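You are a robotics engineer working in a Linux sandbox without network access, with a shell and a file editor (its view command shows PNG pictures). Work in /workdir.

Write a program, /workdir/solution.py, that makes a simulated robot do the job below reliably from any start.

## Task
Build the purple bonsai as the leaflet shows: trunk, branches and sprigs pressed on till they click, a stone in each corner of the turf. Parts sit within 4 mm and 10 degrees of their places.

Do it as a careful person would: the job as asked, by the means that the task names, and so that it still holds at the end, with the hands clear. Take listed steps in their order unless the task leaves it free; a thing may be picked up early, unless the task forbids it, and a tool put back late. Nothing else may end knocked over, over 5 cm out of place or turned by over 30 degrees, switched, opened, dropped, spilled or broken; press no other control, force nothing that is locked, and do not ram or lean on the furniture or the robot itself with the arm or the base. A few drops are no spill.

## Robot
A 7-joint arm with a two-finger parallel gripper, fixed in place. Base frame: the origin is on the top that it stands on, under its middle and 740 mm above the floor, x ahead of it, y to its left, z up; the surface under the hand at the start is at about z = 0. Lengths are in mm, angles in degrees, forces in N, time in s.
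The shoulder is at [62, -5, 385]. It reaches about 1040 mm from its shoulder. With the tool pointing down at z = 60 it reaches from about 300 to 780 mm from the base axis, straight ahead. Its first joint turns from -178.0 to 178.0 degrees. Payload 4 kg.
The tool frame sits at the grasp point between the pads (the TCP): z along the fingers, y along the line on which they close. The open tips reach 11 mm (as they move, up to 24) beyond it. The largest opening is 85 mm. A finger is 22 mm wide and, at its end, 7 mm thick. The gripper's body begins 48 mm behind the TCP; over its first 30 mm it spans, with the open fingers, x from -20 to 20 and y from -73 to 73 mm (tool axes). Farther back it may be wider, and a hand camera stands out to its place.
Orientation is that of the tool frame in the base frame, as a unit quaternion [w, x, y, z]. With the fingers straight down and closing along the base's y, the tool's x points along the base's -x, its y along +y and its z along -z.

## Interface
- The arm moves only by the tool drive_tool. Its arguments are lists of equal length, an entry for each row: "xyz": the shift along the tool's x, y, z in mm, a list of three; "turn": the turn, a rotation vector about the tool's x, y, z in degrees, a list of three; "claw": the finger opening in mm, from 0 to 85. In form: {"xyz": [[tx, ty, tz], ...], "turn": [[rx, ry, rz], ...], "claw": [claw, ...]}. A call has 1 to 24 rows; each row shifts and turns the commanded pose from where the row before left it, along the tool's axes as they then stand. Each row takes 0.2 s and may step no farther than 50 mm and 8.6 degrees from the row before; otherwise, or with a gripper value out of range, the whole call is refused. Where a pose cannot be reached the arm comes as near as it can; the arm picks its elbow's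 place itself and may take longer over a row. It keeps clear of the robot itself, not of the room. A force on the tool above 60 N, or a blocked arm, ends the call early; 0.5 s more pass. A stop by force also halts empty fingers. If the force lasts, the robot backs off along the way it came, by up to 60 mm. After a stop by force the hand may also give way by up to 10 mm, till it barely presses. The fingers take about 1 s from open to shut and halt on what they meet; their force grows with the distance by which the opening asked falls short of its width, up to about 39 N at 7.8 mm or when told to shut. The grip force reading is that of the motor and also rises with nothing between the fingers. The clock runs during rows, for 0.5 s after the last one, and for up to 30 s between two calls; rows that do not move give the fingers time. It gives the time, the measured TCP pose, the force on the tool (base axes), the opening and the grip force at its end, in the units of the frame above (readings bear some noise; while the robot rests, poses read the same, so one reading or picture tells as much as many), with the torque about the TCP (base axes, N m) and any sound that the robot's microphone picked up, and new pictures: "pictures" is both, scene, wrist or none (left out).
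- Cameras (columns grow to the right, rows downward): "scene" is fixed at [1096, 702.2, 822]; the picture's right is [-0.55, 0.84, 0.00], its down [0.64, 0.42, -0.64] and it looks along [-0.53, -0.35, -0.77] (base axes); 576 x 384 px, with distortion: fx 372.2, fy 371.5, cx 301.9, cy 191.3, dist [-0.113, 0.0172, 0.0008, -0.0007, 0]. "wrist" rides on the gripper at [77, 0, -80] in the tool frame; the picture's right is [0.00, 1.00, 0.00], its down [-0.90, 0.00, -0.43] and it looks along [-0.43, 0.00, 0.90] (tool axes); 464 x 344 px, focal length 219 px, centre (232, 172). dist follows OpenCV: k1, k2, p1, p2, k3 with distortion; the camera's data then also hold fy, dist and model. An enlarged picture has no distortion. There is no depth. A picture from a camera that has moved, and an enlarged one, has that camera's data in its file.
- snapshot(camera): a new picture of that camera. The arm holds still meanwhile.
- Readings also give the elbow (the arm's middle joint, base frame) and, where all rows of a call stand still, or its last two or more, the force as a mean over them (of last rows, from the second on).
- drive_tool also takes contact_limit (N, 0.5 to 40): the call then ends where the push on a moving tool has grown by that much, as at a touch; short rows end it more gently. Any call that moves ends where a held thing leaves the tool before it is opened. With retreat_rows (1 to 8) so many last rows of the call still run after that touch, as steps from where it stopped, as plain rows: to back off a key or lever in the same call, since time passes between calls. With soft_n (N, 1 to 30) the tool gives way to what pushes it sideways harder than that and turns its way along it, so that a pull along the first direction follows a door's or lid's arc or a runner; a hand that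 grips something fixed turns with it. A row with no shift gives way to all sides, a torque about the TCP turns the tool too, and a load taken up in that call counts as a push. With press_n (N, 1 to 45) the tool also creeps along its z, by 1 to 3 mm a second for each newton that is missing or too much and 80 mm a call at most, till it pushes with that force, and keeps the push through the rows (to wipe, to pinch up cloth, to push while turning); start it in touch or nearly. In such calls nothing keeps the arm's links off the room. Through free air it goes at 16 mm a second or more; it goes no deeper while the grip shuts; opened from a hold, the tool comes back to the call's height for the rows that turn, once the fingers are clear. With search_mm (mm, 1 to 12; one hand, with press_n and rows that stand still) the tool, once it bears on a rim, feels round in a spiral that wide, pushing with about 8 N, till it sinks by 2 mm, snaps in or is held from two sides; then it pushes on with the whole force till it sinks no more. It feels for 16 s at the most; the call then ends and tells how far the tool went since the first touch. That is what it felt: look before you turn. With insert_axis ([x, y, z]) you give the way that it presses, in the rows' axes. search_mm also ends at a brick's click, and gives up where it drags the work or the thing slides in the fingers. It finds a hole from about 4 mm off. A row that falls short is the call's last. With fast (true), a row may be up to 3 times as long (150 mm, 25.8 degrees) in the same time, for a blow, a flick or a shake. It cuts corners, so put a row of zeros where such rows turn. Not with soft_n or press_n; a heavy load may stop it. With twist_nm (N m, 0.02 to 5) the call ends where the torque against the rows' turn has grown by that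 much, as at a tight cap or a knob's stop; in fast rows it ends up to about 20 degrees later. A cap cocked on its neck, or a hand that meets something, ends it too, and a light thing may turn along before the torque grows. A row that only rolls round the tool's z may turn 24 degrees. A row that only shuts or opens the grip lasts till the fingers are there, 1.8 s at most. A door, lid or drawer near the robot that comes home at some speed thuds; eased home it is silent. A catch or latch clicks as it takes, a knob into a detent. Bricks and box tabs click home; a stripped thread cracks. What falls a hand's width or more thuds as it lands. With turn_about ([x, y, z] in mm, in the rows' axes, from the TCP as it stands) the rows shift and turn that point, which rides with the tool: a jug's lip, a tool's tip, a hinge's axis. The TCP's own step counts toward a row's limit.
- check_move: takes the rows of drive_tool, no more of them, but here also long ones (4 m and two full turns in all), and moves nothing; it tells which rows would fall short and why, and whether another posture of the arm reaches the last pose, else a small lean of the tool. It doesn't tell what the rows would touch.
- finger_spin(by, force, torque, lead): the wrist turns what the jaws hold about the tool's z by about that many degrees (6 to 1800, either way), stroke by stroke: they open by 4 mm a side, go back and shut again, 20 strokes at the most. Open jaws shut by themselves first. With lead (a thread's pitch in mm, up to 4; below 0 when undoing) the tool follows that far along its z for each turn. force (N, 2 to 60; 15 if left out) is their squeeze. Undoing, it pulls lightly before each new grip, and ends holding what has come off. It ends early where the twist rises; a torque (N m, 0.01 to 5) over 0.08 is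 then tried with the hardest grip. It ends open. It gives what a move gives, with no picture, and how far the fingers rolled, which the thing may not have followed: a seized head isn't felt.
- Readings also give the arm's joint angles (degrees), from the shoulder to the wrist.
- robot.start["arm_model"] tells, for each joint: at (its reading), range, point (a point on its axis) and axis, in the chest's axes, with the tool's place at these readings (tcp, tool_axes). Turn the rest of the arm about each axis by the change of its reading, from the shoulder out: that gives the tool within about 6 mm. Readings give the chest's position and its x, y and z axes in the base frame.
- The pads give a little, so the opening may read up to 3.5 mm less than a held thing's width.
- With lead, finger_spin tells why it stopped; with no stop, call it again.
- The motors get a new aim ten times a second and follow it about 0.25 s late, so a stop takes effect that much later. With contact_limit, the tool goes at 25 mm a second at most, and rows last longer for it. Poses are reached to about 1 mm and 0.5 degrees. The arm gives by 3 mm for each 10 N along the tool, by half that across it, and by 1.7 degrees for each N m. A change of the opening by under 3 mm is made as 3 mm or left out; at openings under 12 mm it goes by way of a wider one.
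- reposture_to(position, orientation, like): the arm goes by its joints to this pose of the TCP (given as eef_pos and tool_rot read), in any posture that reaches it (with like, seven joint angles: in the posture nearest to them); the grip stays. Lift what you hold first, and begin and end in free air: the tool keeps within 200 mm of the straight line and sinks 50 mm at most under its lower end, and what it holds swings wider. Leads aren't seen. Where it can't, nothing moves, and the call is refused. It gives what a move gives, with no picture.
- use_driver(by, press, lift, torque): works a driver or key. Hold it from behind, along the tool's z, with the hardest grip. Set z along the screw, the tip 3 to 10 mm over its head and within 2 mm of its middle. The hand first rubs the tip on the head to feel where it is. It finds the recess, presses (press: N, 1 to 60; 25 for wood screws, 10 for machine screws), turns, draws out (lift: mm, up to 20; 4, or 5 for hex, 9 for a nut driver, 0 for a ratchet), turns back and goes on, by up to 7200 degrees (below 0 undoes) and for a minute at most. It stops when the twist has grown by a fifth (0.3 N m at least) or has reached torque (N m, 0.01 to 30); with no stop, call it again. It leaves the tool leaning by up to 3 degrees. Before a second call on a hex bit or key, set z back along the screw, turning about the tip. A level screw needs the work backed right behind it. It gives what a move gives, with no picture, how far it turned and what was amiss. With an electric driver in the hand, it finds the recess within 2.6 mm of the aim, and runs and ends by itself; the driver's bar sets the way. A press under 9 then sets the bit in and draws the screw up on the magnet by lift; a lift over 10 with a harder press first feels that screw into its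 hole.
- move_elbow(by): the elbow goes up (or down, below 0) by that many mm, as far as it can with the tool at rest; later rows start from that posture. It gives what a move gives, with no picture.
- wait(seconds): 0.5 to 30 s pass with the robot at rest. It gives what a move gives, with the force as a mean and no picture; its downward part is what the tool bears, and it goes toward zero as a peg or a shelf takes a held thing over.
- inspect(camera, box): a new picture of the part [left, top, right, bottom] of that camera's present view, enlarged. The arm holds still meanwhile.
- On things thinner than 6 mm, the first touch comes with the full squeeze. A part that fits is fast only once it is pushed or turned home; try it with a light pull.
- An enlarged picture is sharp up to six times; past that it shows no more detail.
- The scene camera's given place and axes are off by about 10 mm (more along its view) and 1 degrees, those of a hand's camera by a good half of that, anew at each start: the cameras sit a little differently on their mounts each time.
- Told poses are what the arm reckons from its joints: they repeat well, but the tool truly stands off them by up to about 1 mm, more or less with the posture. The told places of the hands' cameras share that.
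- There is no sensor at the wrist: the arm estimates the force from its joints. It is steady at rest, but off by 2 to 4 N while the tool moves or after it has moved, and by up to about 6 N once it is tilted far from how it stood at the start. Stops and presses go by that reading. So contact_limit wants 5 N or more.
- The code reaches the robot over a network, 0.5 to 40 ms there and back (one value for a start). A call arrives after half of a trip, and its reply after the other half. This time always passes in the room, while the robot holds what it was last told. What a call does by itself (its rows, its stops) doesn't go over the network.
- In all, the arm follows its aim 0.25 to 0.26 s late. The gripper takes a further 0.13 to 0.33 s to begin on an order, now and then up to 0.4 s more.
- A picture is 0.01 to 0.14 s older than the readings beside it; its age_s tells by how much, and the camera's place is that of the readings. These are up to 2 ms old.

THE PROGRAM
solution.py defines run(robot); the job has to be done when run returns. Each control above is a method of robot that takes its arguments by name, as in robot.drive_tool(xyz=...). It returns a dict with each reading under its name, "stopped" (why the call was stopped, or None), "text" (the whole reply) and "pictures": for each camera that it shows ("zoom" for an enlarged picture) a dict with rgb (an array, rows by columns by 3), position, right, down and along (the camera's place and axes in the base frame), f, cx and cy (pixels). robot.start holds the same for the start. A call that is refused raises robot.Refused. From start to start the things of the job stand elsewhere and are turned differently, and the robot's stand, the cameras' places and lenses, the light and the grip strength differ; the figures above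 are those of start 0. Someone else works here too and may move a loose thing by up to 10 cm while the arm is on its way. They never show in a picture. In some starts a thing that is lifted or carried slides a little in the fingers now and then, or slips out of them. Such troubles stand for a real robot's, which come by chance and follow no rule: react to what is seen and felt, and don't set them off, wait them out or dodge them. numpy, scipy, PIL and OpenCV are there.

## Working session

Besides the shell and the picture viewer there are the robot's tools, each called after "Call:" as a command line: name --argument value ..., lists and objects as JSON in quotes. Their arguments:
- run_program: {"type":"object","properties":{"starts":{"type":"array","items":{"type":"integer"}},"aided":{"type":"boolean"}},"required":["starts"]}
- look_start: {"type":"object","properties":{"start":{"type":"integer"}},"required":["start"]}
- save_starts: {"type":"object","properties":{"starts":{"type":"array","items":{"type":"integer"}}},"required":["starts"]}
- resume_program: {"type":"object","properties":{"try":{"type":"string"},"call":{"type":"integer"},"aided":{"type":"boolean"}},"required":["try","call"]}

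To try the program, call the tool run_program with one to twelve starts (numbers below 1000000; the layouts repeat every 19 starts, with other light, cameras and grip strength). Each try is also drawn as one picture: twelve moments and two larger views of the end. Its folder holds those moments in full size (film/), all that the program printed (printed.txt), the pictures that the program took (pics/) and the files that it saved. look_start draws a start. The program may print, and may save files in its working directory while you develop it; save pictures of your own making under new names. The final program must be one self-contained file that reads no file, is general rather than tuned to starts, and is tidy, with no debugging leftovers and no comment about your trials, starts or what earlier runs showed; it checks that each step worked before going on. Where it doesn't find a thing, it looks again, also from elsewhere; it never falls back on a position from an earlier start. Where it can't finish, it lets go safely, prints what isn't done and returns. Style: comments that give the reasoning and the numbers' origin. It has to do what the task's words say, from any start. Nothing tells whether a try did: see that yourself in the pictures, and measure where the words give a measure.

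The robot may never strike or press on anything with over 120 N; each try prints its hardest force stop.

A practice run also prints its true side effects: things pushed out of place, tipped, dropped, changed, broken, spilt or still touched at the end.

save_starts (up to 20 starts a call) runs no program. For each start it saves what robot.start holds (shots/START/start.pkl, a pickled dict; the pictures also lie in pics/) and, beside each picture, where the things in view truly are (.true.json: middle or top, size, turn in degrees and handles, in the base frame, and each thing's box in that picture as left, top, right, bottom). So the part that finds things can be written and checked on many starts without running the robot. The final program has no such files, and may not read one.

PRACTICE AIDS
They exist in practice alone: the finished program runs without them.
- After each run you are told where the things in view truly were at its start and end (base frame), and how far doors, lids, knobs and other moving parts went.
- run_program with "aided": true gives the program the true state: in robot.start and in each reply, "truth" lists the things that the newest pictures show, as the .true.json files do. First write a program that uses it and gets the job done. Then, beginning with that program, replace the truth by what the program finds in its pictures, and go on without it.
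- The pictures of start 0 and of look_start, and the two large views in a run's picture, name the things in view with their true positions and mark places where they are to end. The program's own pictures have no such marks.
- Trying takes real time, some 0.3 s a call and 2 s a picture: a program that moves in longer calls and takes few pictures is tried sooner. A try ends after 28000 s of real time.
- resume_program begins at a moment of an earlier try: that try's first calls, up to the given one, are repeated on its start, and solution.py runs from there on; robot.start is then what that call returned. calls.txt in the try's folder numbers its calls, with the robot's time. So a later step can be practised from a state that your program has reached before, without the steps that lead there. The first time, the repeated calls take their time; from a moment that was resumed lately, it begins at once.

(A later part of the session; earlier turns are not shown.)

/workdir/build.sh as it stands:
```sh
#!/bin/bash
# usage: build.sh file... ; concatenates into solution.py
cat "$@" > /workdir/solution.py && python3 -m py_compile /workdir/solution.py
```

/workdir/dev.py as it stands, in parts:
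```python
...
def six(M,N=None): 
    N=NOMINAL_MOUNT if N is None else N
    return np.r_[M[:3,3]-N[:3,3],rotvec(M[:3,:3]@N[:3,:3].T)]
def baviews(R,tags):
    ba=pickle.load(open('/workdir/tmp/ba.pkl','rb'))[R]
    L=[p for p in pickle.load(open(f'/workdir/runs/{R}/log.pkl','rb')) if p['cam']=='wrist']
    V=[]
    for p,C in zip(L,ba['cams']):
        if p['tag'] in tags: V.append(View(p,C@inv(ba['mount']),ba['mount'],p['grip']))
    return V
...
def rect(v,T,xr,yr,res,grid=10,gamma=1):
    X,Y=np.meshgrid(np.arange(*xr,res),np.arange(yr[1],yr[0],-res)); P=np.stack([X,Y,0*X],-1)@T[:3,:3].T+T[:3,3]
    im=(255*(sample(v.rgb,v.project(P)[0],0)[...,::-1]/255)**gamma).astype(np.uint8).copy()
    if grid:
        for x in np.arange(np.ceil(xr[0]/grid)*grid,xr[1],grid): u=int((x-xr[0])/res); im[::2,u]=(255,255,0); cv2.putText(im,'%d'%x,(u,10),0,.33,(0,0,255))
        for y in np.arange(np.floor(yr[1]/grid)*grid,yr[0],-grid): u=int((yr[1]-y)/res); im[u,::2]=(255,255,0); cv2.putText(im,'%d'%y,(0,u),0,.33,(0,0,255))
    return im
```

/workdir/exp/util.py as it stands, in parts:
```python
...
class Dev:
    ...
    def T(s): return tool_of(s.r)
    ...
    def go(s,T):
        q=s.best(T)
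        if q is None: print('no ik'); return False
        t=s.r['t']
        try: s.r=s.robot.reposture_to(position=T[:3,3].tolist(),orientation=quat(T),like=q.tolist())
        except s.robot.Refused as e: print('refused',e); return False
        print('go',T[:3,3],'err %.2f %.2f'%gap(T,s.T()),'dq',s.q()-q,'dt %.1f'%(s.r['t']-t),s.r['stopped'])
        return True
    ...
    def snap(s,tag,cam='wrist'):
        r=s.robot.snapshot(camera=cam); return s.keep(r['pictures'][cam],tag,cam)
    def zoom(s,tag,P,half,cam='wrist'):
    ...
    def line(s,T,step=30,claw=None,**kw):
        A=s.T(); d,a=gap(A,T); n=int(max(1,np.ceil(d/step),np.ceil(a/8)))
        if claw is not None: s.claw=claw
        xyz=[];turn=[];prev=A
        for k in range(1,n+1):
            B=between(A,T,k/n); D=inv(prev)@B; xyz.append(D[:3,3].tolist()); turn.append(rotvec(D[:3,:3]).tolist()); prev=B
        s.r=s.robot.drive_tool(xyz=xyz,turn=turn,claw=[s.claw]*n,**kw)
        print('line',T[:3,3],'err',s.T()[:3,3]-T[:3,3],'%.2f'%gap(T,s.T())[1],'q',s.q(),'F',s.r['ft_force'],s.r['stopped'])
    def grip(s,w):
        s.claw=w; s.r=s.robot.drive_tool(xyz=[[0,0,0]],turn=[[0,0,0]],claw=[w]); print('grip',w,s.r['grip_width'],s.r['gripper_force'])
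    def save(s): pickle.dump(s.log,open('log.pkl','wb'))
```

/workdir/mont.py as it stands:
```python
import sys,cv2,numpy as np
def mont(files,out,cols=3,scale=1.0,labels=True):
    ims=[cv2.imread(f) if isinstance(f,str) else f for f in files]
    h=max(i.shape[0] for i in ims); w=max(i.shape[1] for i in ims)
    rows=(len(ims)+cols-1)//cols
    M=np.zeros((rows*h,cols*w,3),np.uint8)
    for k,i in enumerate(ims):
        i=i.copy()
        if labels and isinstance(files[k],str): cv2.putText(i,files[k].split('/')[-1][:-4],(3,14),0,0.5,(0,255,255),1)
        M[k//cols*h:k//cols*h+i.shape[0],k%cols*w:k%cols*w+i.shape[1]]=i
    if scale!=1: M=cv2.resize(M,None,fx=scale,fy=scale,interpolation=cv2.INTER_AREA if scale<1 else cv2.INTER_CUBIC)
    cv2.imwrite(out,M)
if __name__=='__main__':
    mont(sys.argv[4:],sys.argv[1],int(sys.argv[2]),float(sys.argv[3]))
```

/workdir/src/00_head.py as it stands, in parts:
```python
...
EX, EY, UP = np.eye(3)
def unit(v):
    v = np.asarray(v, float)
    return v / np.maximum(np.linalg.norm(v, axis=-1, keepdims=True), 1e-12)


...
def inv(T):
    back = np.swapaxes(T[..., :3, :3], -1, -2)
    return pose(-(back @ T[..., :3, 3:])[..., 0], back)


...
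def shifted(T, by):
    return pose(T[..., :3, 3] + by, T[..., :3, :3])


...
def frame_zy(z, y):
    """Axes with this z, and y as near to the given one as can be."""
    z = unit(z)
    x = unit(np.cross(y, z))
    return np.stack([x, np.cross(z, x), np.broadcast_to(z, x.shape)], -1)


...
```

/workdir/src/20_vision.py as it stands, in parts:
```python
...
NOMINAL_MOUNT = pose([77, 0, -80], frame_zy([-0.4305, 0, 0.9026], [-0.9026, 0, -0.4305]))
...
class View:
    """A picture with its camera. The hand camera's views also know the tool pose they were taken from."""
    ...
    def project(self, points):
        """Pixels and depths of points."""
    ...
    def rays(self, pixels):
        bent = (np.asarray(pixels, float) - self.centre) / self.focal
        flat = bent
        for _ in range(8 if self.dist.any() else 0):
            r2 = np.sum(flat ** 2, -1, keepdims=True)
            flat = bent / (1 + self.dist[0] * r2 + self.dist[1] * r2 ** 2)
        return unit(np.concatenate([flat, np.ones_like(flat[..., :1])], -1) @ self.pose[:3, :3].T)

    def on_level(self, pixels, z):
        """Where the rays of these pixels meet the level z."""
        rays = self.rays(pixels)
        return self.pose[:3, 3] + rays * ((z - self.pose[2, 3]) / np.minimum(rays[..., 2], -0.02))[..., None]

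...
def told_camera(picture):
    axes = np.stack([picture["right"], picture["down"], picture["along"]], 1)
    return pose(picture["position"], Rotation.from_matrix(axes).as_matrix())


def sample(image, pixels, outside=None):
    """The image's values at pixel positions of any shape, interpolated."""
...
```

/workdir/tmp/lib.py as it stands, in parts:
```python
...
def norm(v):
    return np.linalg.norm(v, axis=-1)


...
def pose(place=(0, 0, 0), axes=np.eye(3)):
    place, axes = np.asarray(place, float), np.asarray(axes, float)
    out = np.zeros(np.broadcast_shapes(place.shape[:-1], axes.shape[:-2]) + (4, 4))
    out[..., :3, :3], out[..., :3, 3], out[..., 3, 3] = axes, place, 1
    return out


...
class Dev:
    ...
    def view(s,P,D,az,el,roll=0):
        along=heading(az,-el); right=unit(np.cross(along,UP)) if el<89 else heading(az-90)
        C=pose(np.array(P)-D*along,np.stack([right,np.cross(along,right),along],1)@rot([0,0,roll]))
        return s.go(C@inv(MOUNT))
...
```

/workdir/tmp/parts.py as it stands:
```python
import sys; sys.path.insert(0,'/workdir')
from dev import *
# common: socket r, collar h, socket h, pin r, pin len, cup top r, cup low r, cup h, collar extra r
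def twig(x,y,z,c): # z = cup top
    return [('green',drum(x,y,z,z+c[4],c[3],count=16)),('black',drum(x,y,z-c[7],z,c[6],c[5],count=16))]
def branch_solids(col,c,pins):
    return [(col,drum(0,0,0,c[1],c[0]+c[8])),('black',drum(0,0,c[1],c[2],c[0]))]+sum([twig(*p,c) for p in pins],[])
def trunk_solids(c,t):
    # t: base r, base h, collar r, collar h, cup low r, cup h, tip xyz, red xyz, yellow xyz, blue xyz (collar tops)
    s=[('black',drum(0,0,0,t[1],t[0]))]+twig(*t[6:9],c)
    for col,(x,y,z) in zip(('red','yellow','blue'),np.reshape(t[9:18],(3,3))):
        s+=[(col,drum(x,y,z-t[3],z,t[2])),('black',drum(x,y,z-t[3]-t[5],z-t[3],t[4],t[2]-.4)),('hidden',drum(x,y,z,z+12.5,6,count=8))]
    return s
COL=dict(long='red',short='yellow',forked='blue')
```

View /workdir/tmp/m2.png

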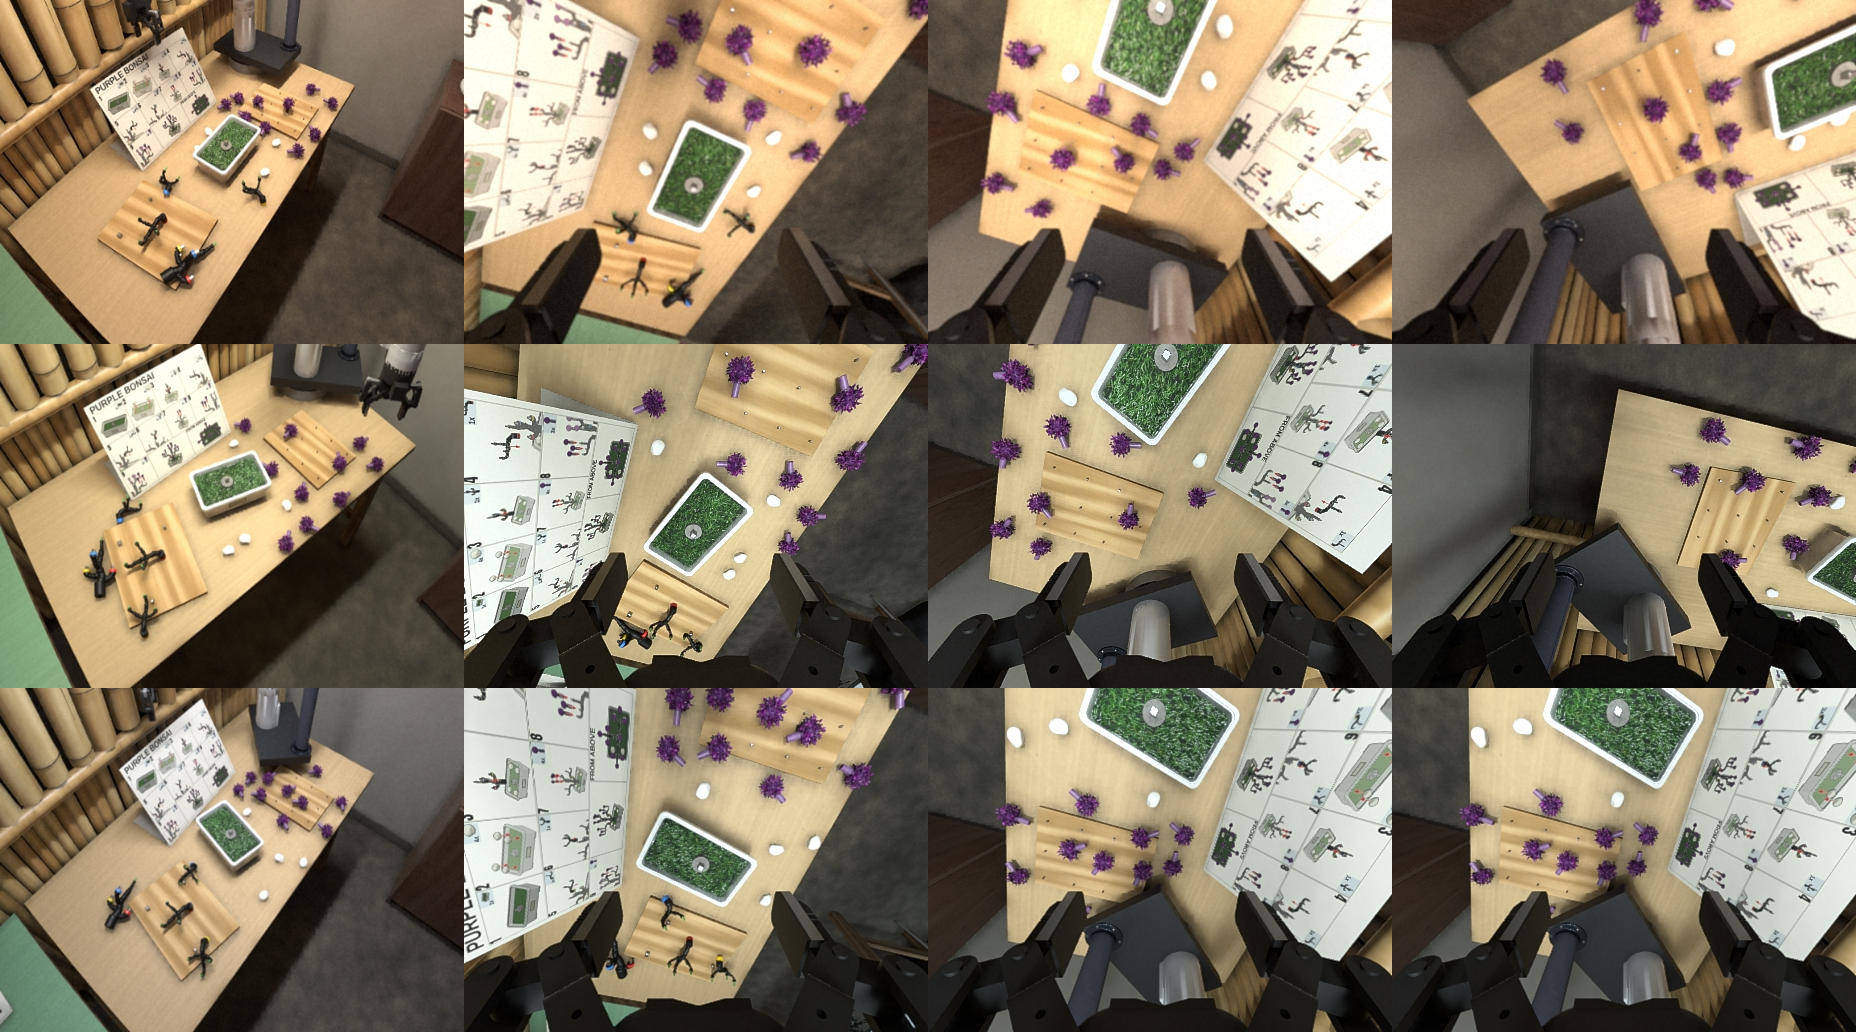

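```bash
cd /workdir && cat >> dev.py <<'EOF'
def tri(views,pix):
    A=np.zeros((3,3)); b=np.zeros(3)
    for v,u in zip(views,pix):
        r=v.rays(np.array(u,float)); P=np.eye(3)-np.outer(r,r); A+=P; b+=P@v.pose[:3,3]
    X=np.linalg.solve(A,b); return X,[round(float(norm(v.project(X)[0]-u)),1) for v,u in zip(views,pix)]
def lines(im,view,pts,col=(0,255,255),closed=True,k=1):
    uv,z=view.project(np.array(pts,float))
    if (z>5).all(): cv2.polylines(im,[np.round(((uv+.5)*k-.5)*16).astype(np.int32)],closed,col,1,cv2.LINE_AA,4)
EOF
cat > tmp/z1.py <<'EOF'
from parts import *
V=baviews('006_start0',('over',))
print('plat a',tri([V[2],V[4]],[(169,206),(149,214)]))
print('plat b',tri([V[2],V[4]],[(298,268),(290,300)]))
print('pole',tri([V[2],V[4]],[(155,283),(170,230)]))
print('leaf br',tri([V[0],V[2],V[4]],[(176,38),(276,160),(341,190)]))
S=View(pickle.load(open('runs/006_start0/log.pkl','rb'))[0])
f=np.array([576/464,384/344])
print('leaf tr',tri([V[2],S],[(407,283),np.array((184,28))*f]))
print('leaf bl',tri([V[0],S],[(126,205),np.array((142,171))*f]))
ims=[]
for R in ('006_start0','006_start5','006_start18'):
    V=baviews(R,('over',)); 
    ims+=[rect(v,pose([0,0,100]),(-250,300),(-250,350),1.2,50,.5) for v in V[2:]][:3]
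mont(ims,'tmp/m2.png',4,1)
EOF
python3 tmp/z1.py
```

```text
Traceback (most recent call last):
  File "/workdir/tmp/z1.py", line 3, in <module>
    print('plat a',tri([V[2],V[4]],[(169,206),(149,214)]))
                             ~^^^
IndexError: list index out of range
```

View /workdir/tmp/m2.png

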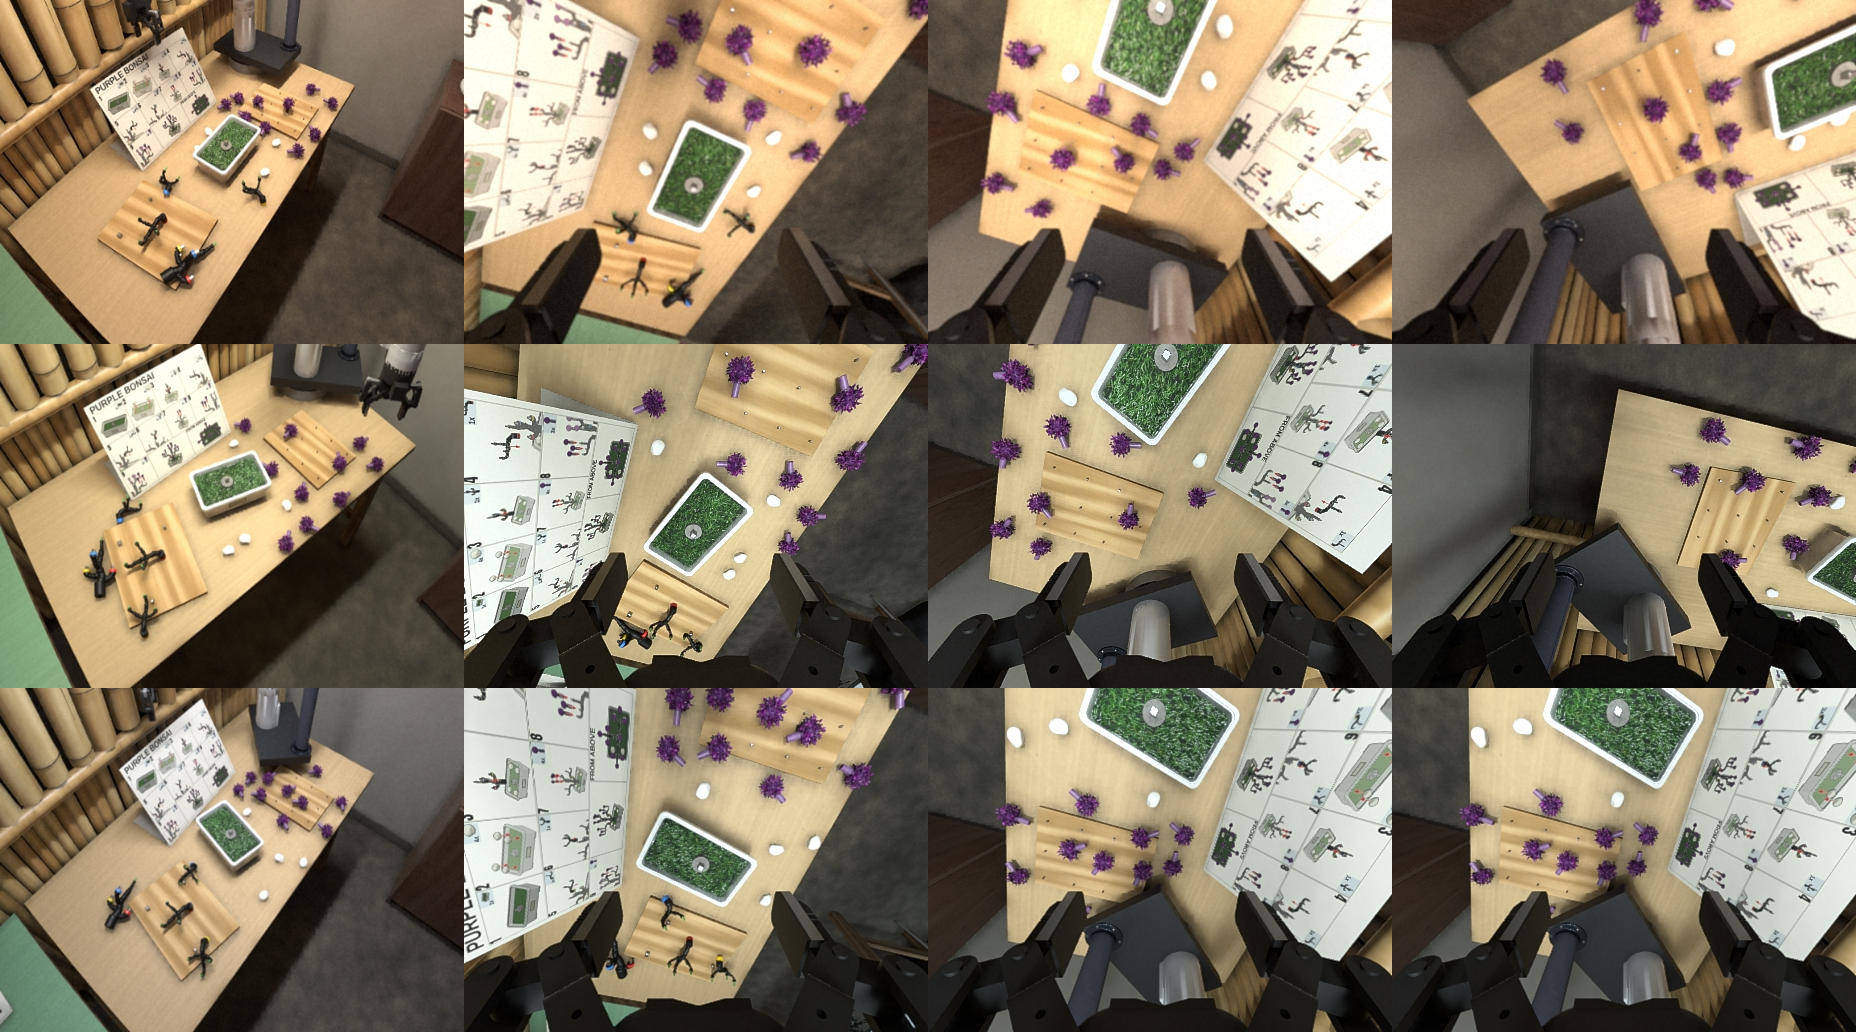

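```bash
cd /workdir && sed -i 's/V\[4\]/V[-1]/g' tmp/z1.py && python3 tmp/z1.py
```

```text
plat a (array([-33.93, 214.81,  -9.89]), [35.0, 41.9])
plat b (array([ 110.29, -136.15,   95.77]), [7.1, 6.8])
pole (array([-55.47, 179.85, 103.4 ]), [0.3, 0.3])
leaf br (array([323.75,  35.97,  -3.35]), [1.2, 1.6, 1.7])
leaf tr (array([347.94, -47.41, 305.92]), [4.6, 1.4])
leaf bl (array([728.77,  33.24,   2.26]), [2.2, 1.8])
```

View /workdir/tmp/m2.png

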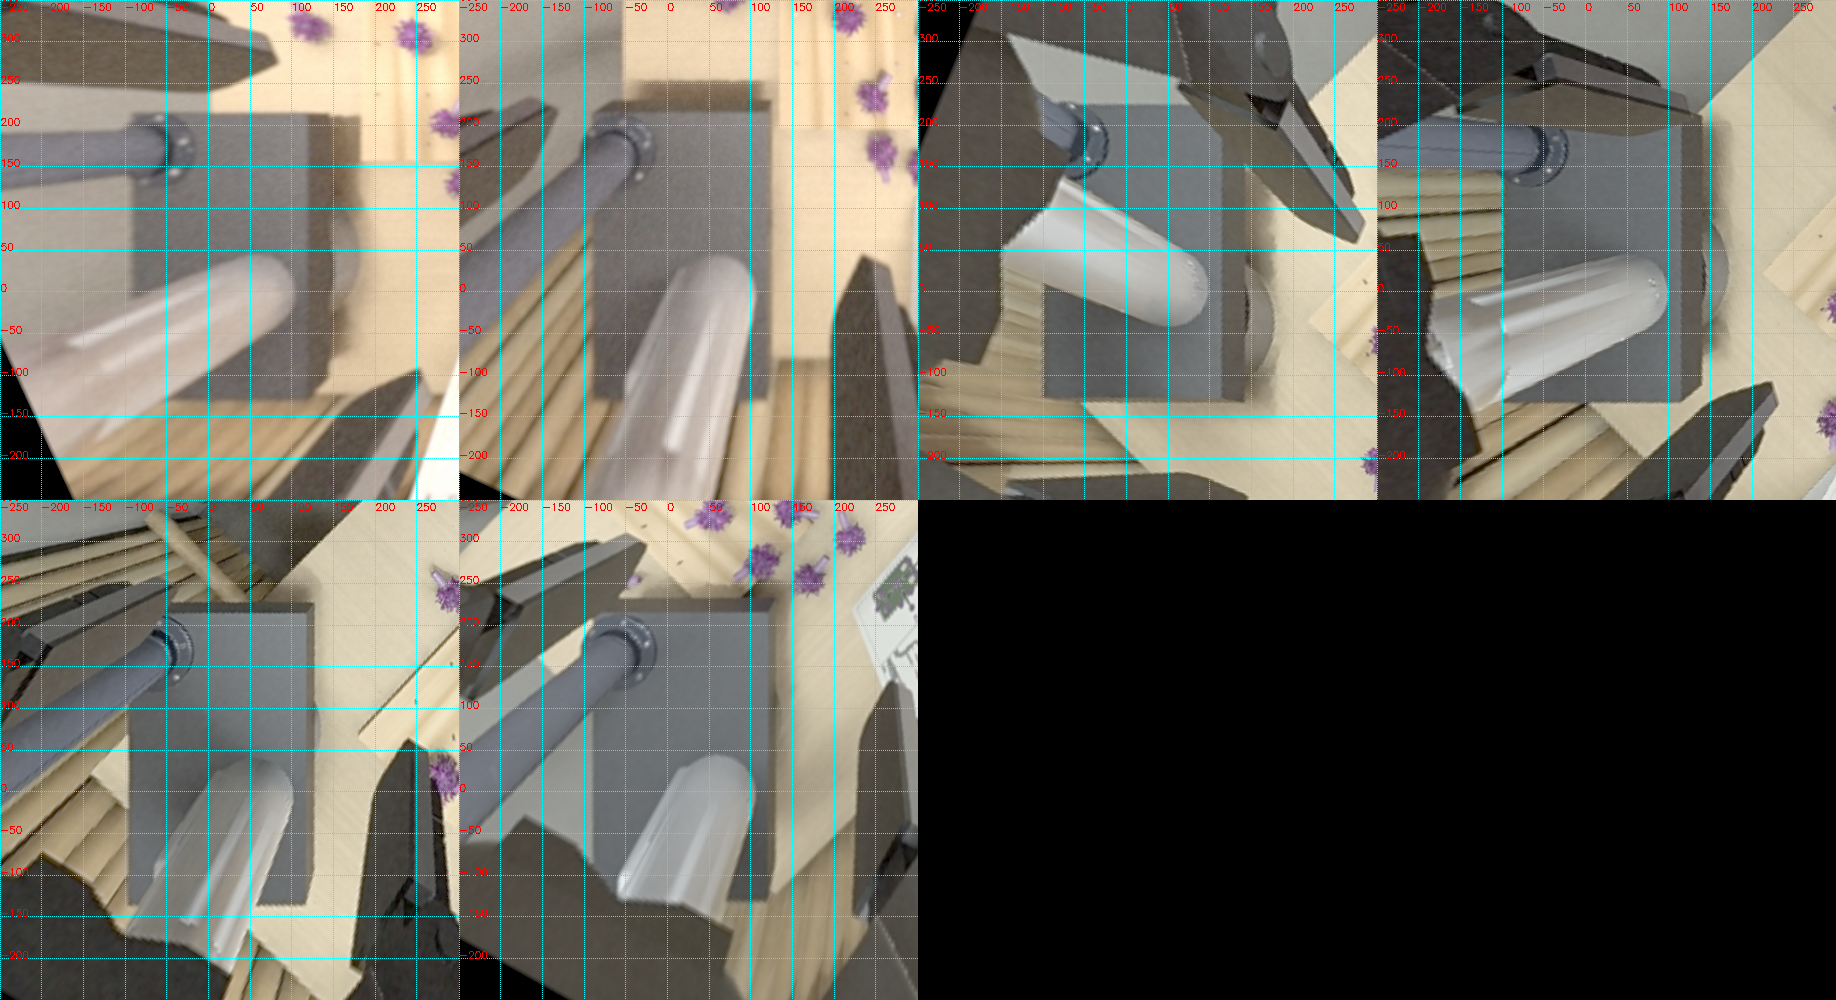

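```bash
cd /workdir
ls runs/002_start5/pics | head -40; cat runs/002_start5/calls.txt | head -20
```

```text
000_scene.json
000_scene.png
000_wrist.json
000_wrist.png
001_zoom.json
001_zoom.png
002_zoom.json
002_zoom.png
003_zoom.json
003_zoom.png
004_zoom.json
004_zoom.png
005_zoom.json
005_zoom.png
006_zoom.json
006_zoom.png
007_zoom.json
007_zoom.png
008_zoom.json
008_zoom.png
009_zoom.json
009_zoom.png
010_zoom.json
010_zoom.png
011_zoom.json
011_zoom.png
012_zoom.json
012_zoom.png
013_zoom.json
013_zoom.png
1 0.0 s inspect
2 0.1 s inspect
3 0.1 s inspect
4 0.2 s inspect
5 0.2 s inspect
6 0.2 s inspect
7 0.3 s inspect
8 0.3 s inspect
9 0.4 s inspect
10 0.4 s inspect
11 0.4 s inspect
12 0.5 s inspect
13 0.5 s inspect
```

```bash
cd /workdir && python3 mont.py tmp/m2.png 3 1.1 runs/002_start5/pics/00{2,3,4,5,6,7}_zoom.png && echo ok
```

```text
ok
```

View /workdir/tmp/m2.png

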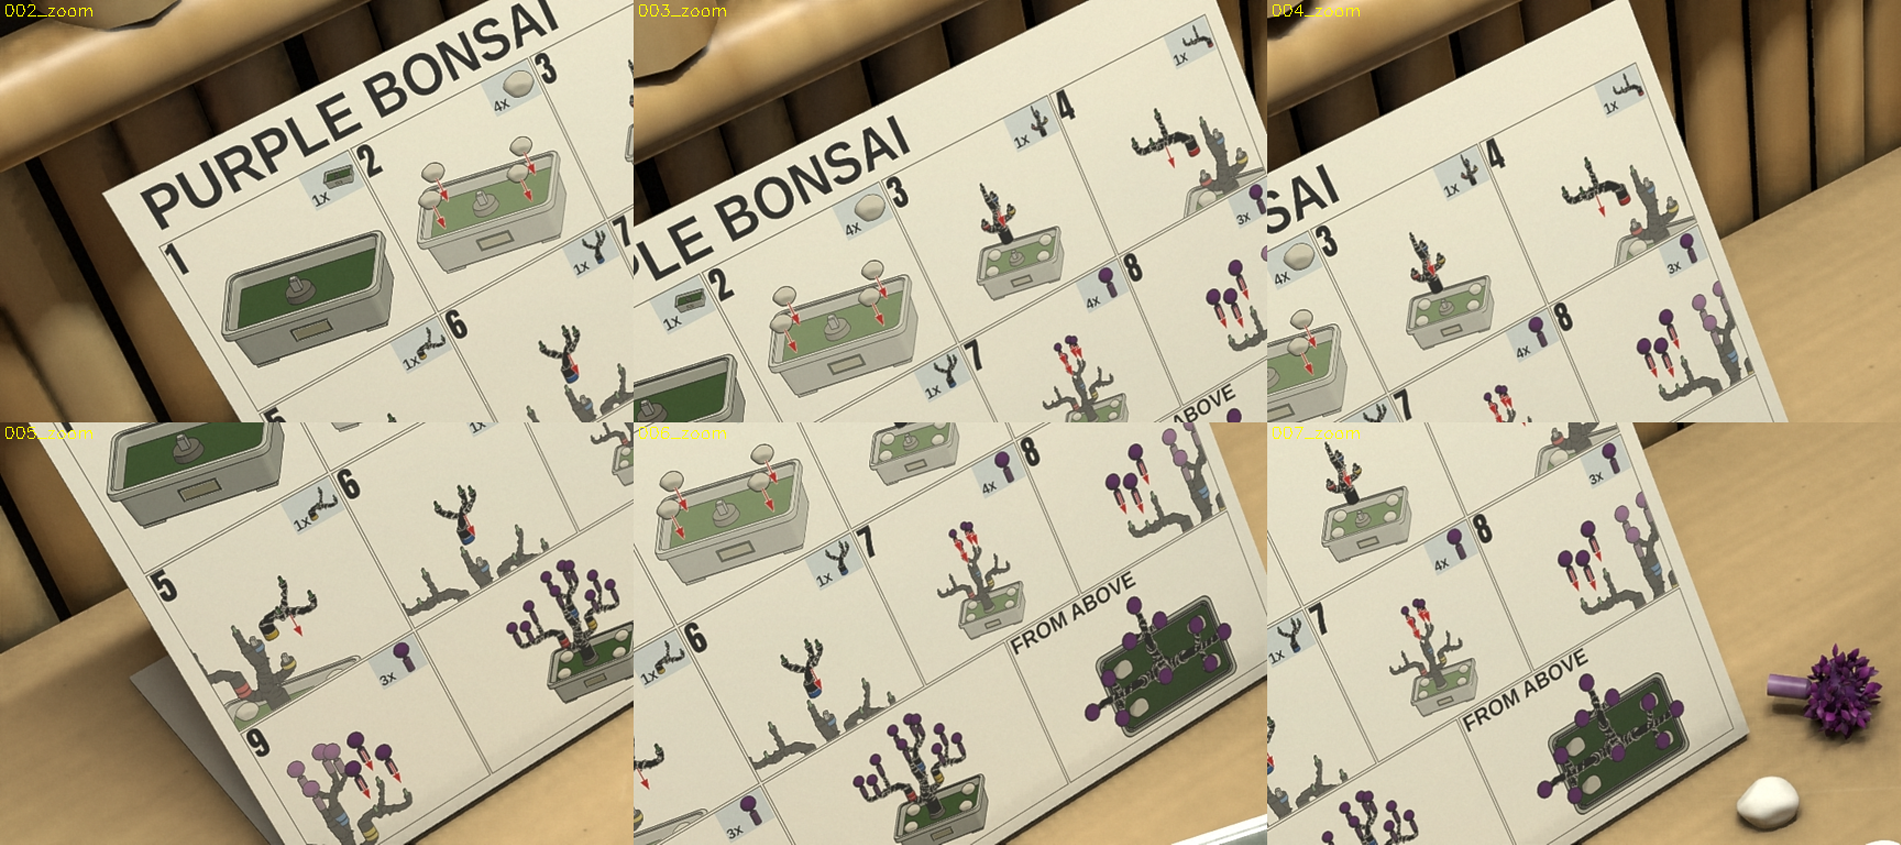

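```bash
cd /workdir && python3 - <<'EOF'
from dev import *
ba=pickle.load(open('tmp/ba.pkl','rb'))['006_start0']; print(six(ba['mount']),ba['bias'])
M=ba['mount']
open('exp/e4.py','w').write('''
TRUE=np.array(%r)
def run(robot):
    d=Dev(robot)
    def rest(): d.r=robot.wait(seconds=0.5)
    def view(p): return View(p,shifted(told_camera(p)@inv(NOMINAL_MOUNT),-np.array(%r)),TRUE)
    d.line(shifted(d.T(),[0,250,30]))
    for P in ([385,21,48],[580,-30,230],[480,-30,230]):
        if d.view(P,230,-90,45): rest(); d.zoom('leaflet',P,50)
    d.line(shifted(d.T(),[0,100,30]))
    P=np.array([379,436,21.])
    d.view(P,250,50,90); rest(); p=d.zoom('sprig',P,50); v=view(p)
    R,G,B=v.rgb.transpose(2,0,1); m=(B>G*1.05)&(R>G*1.05); X=v.on_level(np.argwhere(m)[:,::-1],21)
    X=X[norm(X-P)<40]; far=X[norm(X-X.mean(0))>28].mean(0); s=unit(far-X.mean(0)); print('stem',s,far)
    C=P-9*s
    z=unit(-UP+s*.7); R=frame_zy(z,np.cross(z,s)); T=pose(C,R)
    d.go(shifted(T,-70*z)); rest(); d.zoom('sprig',P,50); d.snap('pre')
    d.claw=70; d.line(shifted(T,[0,0,3]),step=15); d.snap('at'); d.zoom('at',P,60,'scene')
    for w in (55,50,45,40,35,30,25,20,0):
        d.grip(w)
        if w in (40,30,20,0): d.zoom('g%%d'%%w,P,50)
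    d.line(shifted(d.T(),[0,0,60]),step=15); rest(); print(d.r['text'][:900]); d.zoom('held',P+[0,0,60],50); d.zoom('held',P+[0,0,60],60,'scene')
    d.line(shifted(d.T(),[0,0,-60]),step=15); d.grip(70); d.line(shifted(d.T(),-70*z)); rest(); d.zoom('after',P,50)
    d.save()
'''%(np.round(M,5).tolist(),ba['bias'].tolist()))
EOF
./build.sh src/00_head.py src/10_kin.py src/20_vision.py exp/util.py exp/e4.py
```

```text
[-1.82  2.93 11.65  0.02 -0.35  0.02] [-0.03  1.19  0.14]
```

Call:
run_program --starts '[0]'

```text
start 0: the program ran to its end; ended at 47 s after 43 calls; force stops 0; side effects: none; picture: runs/007_start0/film.png
truly, at the start (base frame, mm): tree planter middle [520.0, 240.0, 41.0], turned 180.0 degrees; marble stone middle [475.0, 112.0, 10.0], turned 51.0 degrees; marble stone middle [510.0, 390.0, 10.0], turned -35.0 degrees; marble stone middle [563.0, 132.0, 10.0], turned 49.0 degrees; marble stone middle [377.0, 359.0, 10.0], turned -33.0 degrees; wrapped trunk middle [884.0, 372.0, 45.0], turned -109.0 degrees; long branch middle [885.0, 226.0, 50.0], turned -174.0 degrees; short branch middle [598.0, 395.0, 26.0], turned -100.0 degrees; forked branch middle [732.0, 135.0, 23.0], turned 127.0 degrees; round sprig middle [43.0, 350.0, 21.0], turned 30.0 degrees; round sprig middle [343.0, 189.0, 21.0], turned 171.0 degrees; round sprig middle [76.0, 444.0, 21.0], turned -176.0 degrees; round sprig middle [358.0, 291.0, 21.0], turned -80.0 degrees; round sprig middle [220.0, 317.0, 44.0], turned 180.0 degrees; round sprig middle [379.0, 436.0, 21.0], turned -139.0 degrees; round sprig middle [263.0, 455.0, 21.0], turned 144.0 degrees
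truly, at the end (base frame, mm): tree planter middle [520.0, 240.0, 41.0], turned 180.0 degrees; marble stone middle [475.0, 112.0, 10.0], turned 51.0 degrees; marble stone middle [510.0, 390.0, 10.0], turned -35.0 degrees; marble stone middle [377.0, 359.0, 10.0], turned -33.0 degrees; wrapped trunk middle [884.0, 372.0, 45.0], turned -109.0 degrees; long branch middle [885.0, 226.0, 50.0], turned -174.0 degrees; short branch middle [598.0, 395.0, 26.0], turned -100.0 degrees; forked branch middle [732.0, 135.0, 23.0], turned 127.0 degrees; round sprig middle [43.0, 350.0, 21.0], turned 30.0 degrees; round sprig middle [343.0, 189.0, 21.0], turned 171.0 degrees; round sprig middle [358.0, 291.0, 21.0], turned -80.0 degrees; round sprig middle [220.0, 317.0, 44.0], turned 180.0 degrees; round sprig middle [380.0, 436.0, 21.0], turned -140.0 degrees; round sprig middle [263.0, 455.0, 21.0], turned 144.0 degrees; round sprig middle [263.0, 209.0, 35.0], turned -34.0 degrees; round sprig middle [340.0, 86.0, 21.0], turned -111.0 degrees
line [518.6 181.6 365.4] err [-0.5  0.8 -0.3] 0.26 q [  57.8   37.9   66.3   80.3  -34.4   83.6 -172.6] F [0.4, -0.4, 0.6] None
go [385.  133.9 111.3] err 0.69 0.28 dq [ 0.1  0.1 -0.1 -0.1  0.3  0.1 -0.2] dt 3.5 None
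go [580.   82.9 293.3] err 0.29 0.06 dq [ 0.7  0.1  1.8  0.1 -1.3 -0.7  0.8] dt 2.0 None
go [480.   82.9 293.3] err 0.19 0.25 dq [-0.2 -0.2 -0.5  0.2  0.3  0.  -0.3] dt 1.7 None
line [480.1 183.1 323.1] err [-0.2  0.2  0.3] 0.10 q [  58.4   61.6   23.1   61.7   30.9  108.  -131.2] F [3.5, -1.1, 5.5] None
go [356.5 409.1 165.6] err 0.28 0.23 dq [-2.5  0.2 -3.4 -0.1 -7.6  1.9  8.1] dt 5.9 None
stem [ 0.6 -0.8  0. ] [393.9 417.4  21. ]
go [347.4 473.6  78.3] err 0.79 0.36 dq [ 0.8 -0.1  1.7  0.4 -1.2 -0.7  0.5] dt 4.2 None
line [373.2 442.9  24. ] err [ 0.1 -0.4 -0.3] 0.39 q [  72.3   72.7    3.1   65.    29.4   65.3 -138.9] F [1.7, -0.3, 4.1] None
grip 55 55.3 0.0
grip 50 50.4 0.0
grip 45 45.1 0.3
grip 40 40.9 2.0
grip 35 36.0 20.7
grip 30 34.3 15.5
grip 25 32.9 31.1
grip 20 32.5 36.4
grip 0 32.5 37.1
line [372.3 443.3  85.3] err [ 0.5 -0.1 -1.1] 0.10 q [  72.2   65.9    3.2   67.7   28.5   68.2 -136.5] F [2.1, 0.0, 3.6] None
t: 41.2
eef_pos: [373.0, 443.1, 83.8]
tool_rot: [0.127, 0.865, -0.405, 0.269]
ft_force: [1.9, -0.6, 2.9]
mean force: [1.92, -0.56, 2.85]
moment: [0.2, 0.45, 0.0]
grip_width: 32.5
gripper_force: 36.9
joint angles: [72.3, 66.0, 3.2, 67.7, 28.6, 68.2, -136.6]
elbow: [182.0, 365.1, 556.1]
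chest position: [-0.0, -0.1, 384.8]
chest axes: [[1.0, 0.0, 0.0], [0.0, 1.0, 0.0], [0.0, 0.0, 1.0]]
line [373.  443.1  23.8] err [-0.4  0.5  1.5] 0.27 q [  72.1   72.4    2.8   65.3   29.6   65.  -139.1] F [-0.7, -2.5, 8.9] None
grip 70 70.7 0.1
line [346.9 474.3  82.6] err [-0.3 -0.9 -1.7] 0.16 q [  74.9   68.7    2.1   61.3   27.4   73.  -137.4] F [1.4, -0.9, 3.0] None
```

```bash
cd /workdir && python3 -c "
from dev import *
L=pickle.load(open('runs/007_start0/log.pkl','rb')); print([p['tag'] for p in L])
mont([cv2.resize(p['rgb'][...,::-1],(464,344)) for p in L[:3]+L[4:]][:12],'tmp/m2.png',4,1)"
```

```text
['leaflet', 'leaflet', 'leaflet', 'sprig', 'sprig', 'pre', 'at', 'at', 'g40', 'g30', 'g20', 'g0', 'held', 'held', 'after']
```

View /workdir/tmp/m2.png

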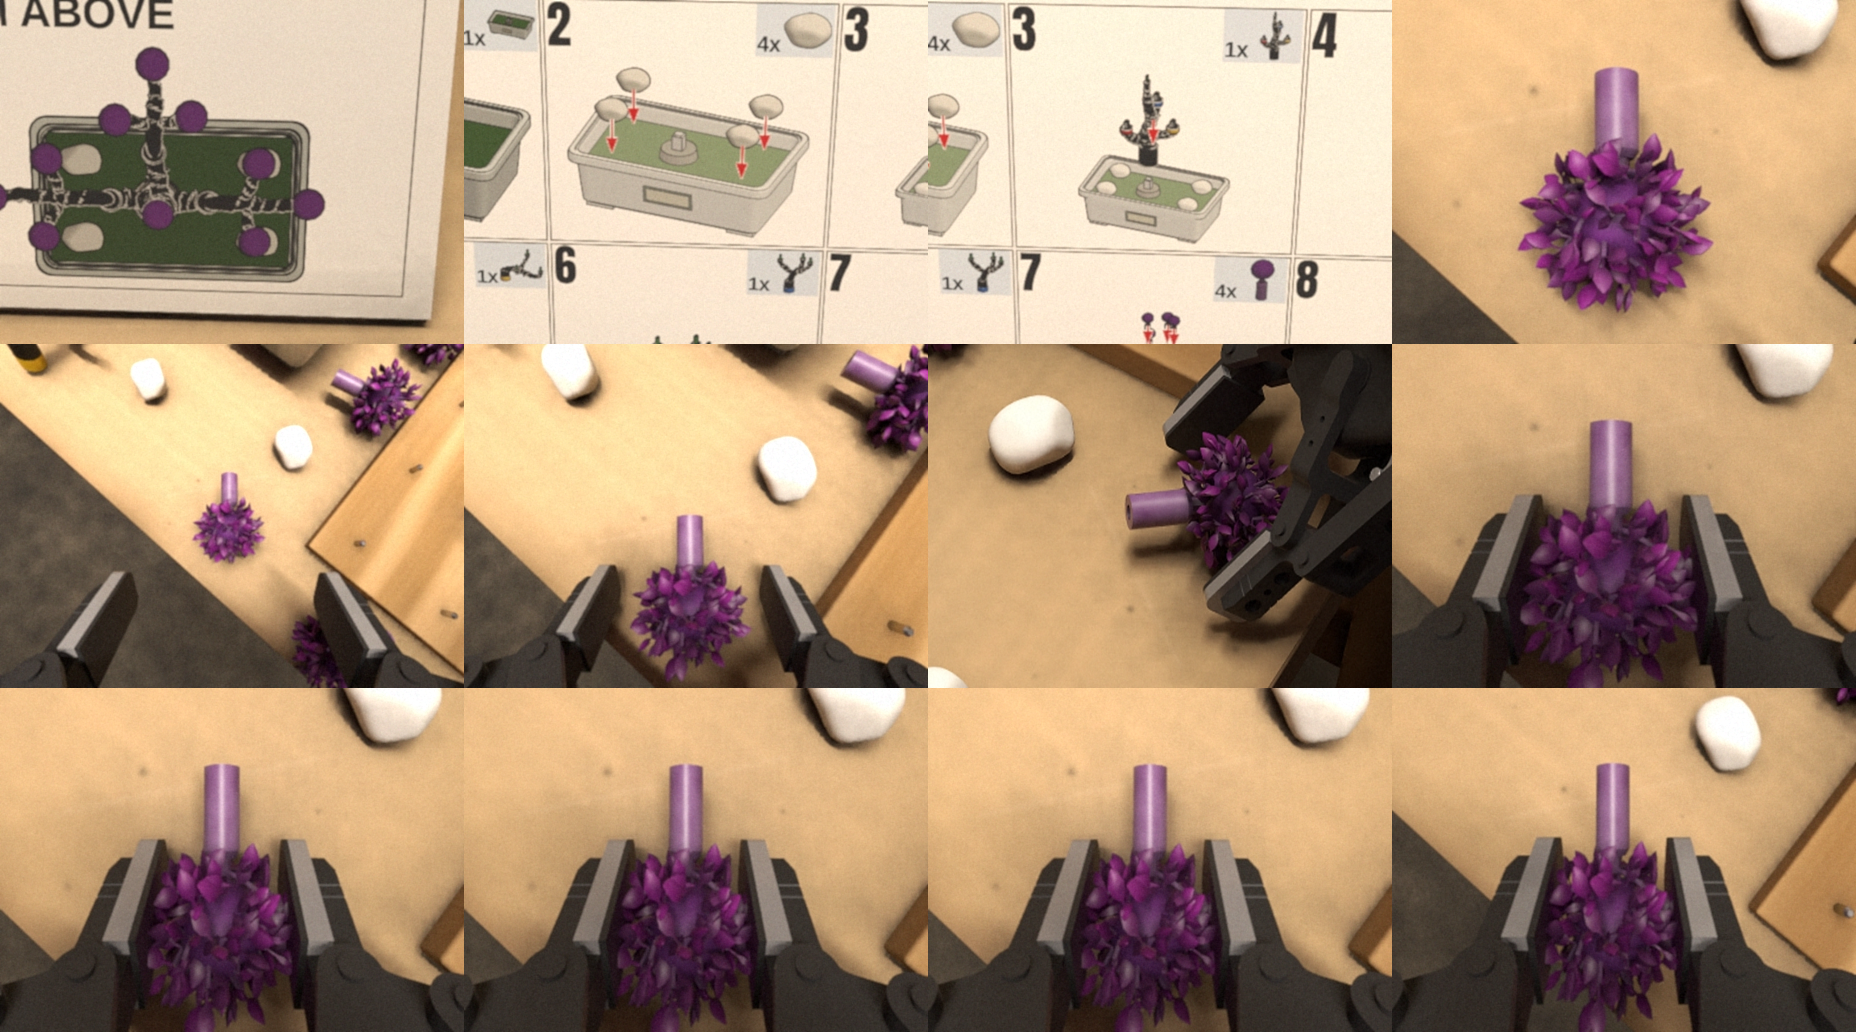

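```bash
cd /workdir && cat > tmp/z1.py <<'EOF'
from parts import *
L=pickle.load(open('runs/007_start0/log.pkl','rb')); im=L[0]['rgb'][...,::-1].copy()
g=cv2.GaussianBlur(im[...,1].astype(np.float32),(0,0),.7)
def edge(pts,d):
    out=[]
    for p in pts:
        t=np.arange(-6,6,.1); v=sample(g,np.array(p,float)+t[:,None]*d); k=np.nonzero(v<v[:15].mean()-25)[0]
        if len(k): out.append(np.array(p)+t[k[0]]*np.array(d))
    out=np.array(out); c=out.mean(0); u=np.linalg.svd(out-c)[2][0]; return np.cross(np.r_[c,1],np.r_[c+u,1])
top=edge([(x,116+(x-30)/70) for x in list(range(50,90,4))+list(range(215,290,4))],np.array([0,1])); bot=edge([(x,276+(x-35)/45) for x in range(55,285,5)],np.array([0,-1]))
lef=edge([(29+(y-115)/27,y) for y in (132,135,138,178,180,212,215,256,260)],np.array([1,0])); rig=edge([(311-(y-119)/27,y) for y in list(range(138,182,3))+list(range(226,262,3))],np.array([-1,0]))
P=np.array([(lambda c:c[:2]/c[2])(np.cross(a,b)) for a,b in ((top,lef),(top,rig),(bot,rig),(bot,lef))],np.float32); print(P)
Q=np.float32([(-115.5,70.5),(115.5,70.5),(115.5,-70.5),(-115.5,-70.5)]); H=cv2.getPerspectiveTransform(P,Q)
pts=np.float32([[(152,64),(115,120),(191,116),(46,157),(44,237),(309,204),(259,163),(254,241),(158,214)]]); print(cv2.perspectiveTransform(pts,H)[0])
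k=4; A=np.array([[k,0,160*k],[0,-k,135*k],[0,0,1]])@H; o=cv2.warpPerspective(im,A,(300*k,220*k),flags=cv2.INTER_CUBIC)
for x in range(-150,140,10): o[::3,(160+x)*k]=(255,255,0); cv2.putText(o,str(x),((160+x)*k,12),0,.35,(0,0,255))
for y in range(-80,135,10): o[(135-y)*k,::3]=(255,255,0); cv2.putText(o,str(y),(0,(135-y)*k),0,.35,(0,0,255))
cv2.imwrite('tmp/m2.png',o)
EOF
python3 tmp/z1.py
```

```text
[[ 26.39 113.48]
 [311.48 119.83]
 [304.39 283.36]
 [ 34.92 275.72]]
[[ -12.69  112.56]
 [ -43.26   66.77]
 [  18.47   71.44]
 [-101.1    34.56]
 [-106.    -35.13]
 [ 116.46   -0.05]
 [  74.27   33.79]
 [  71.78  -33.66]
 [  -8.94  -12.1 ]]
```

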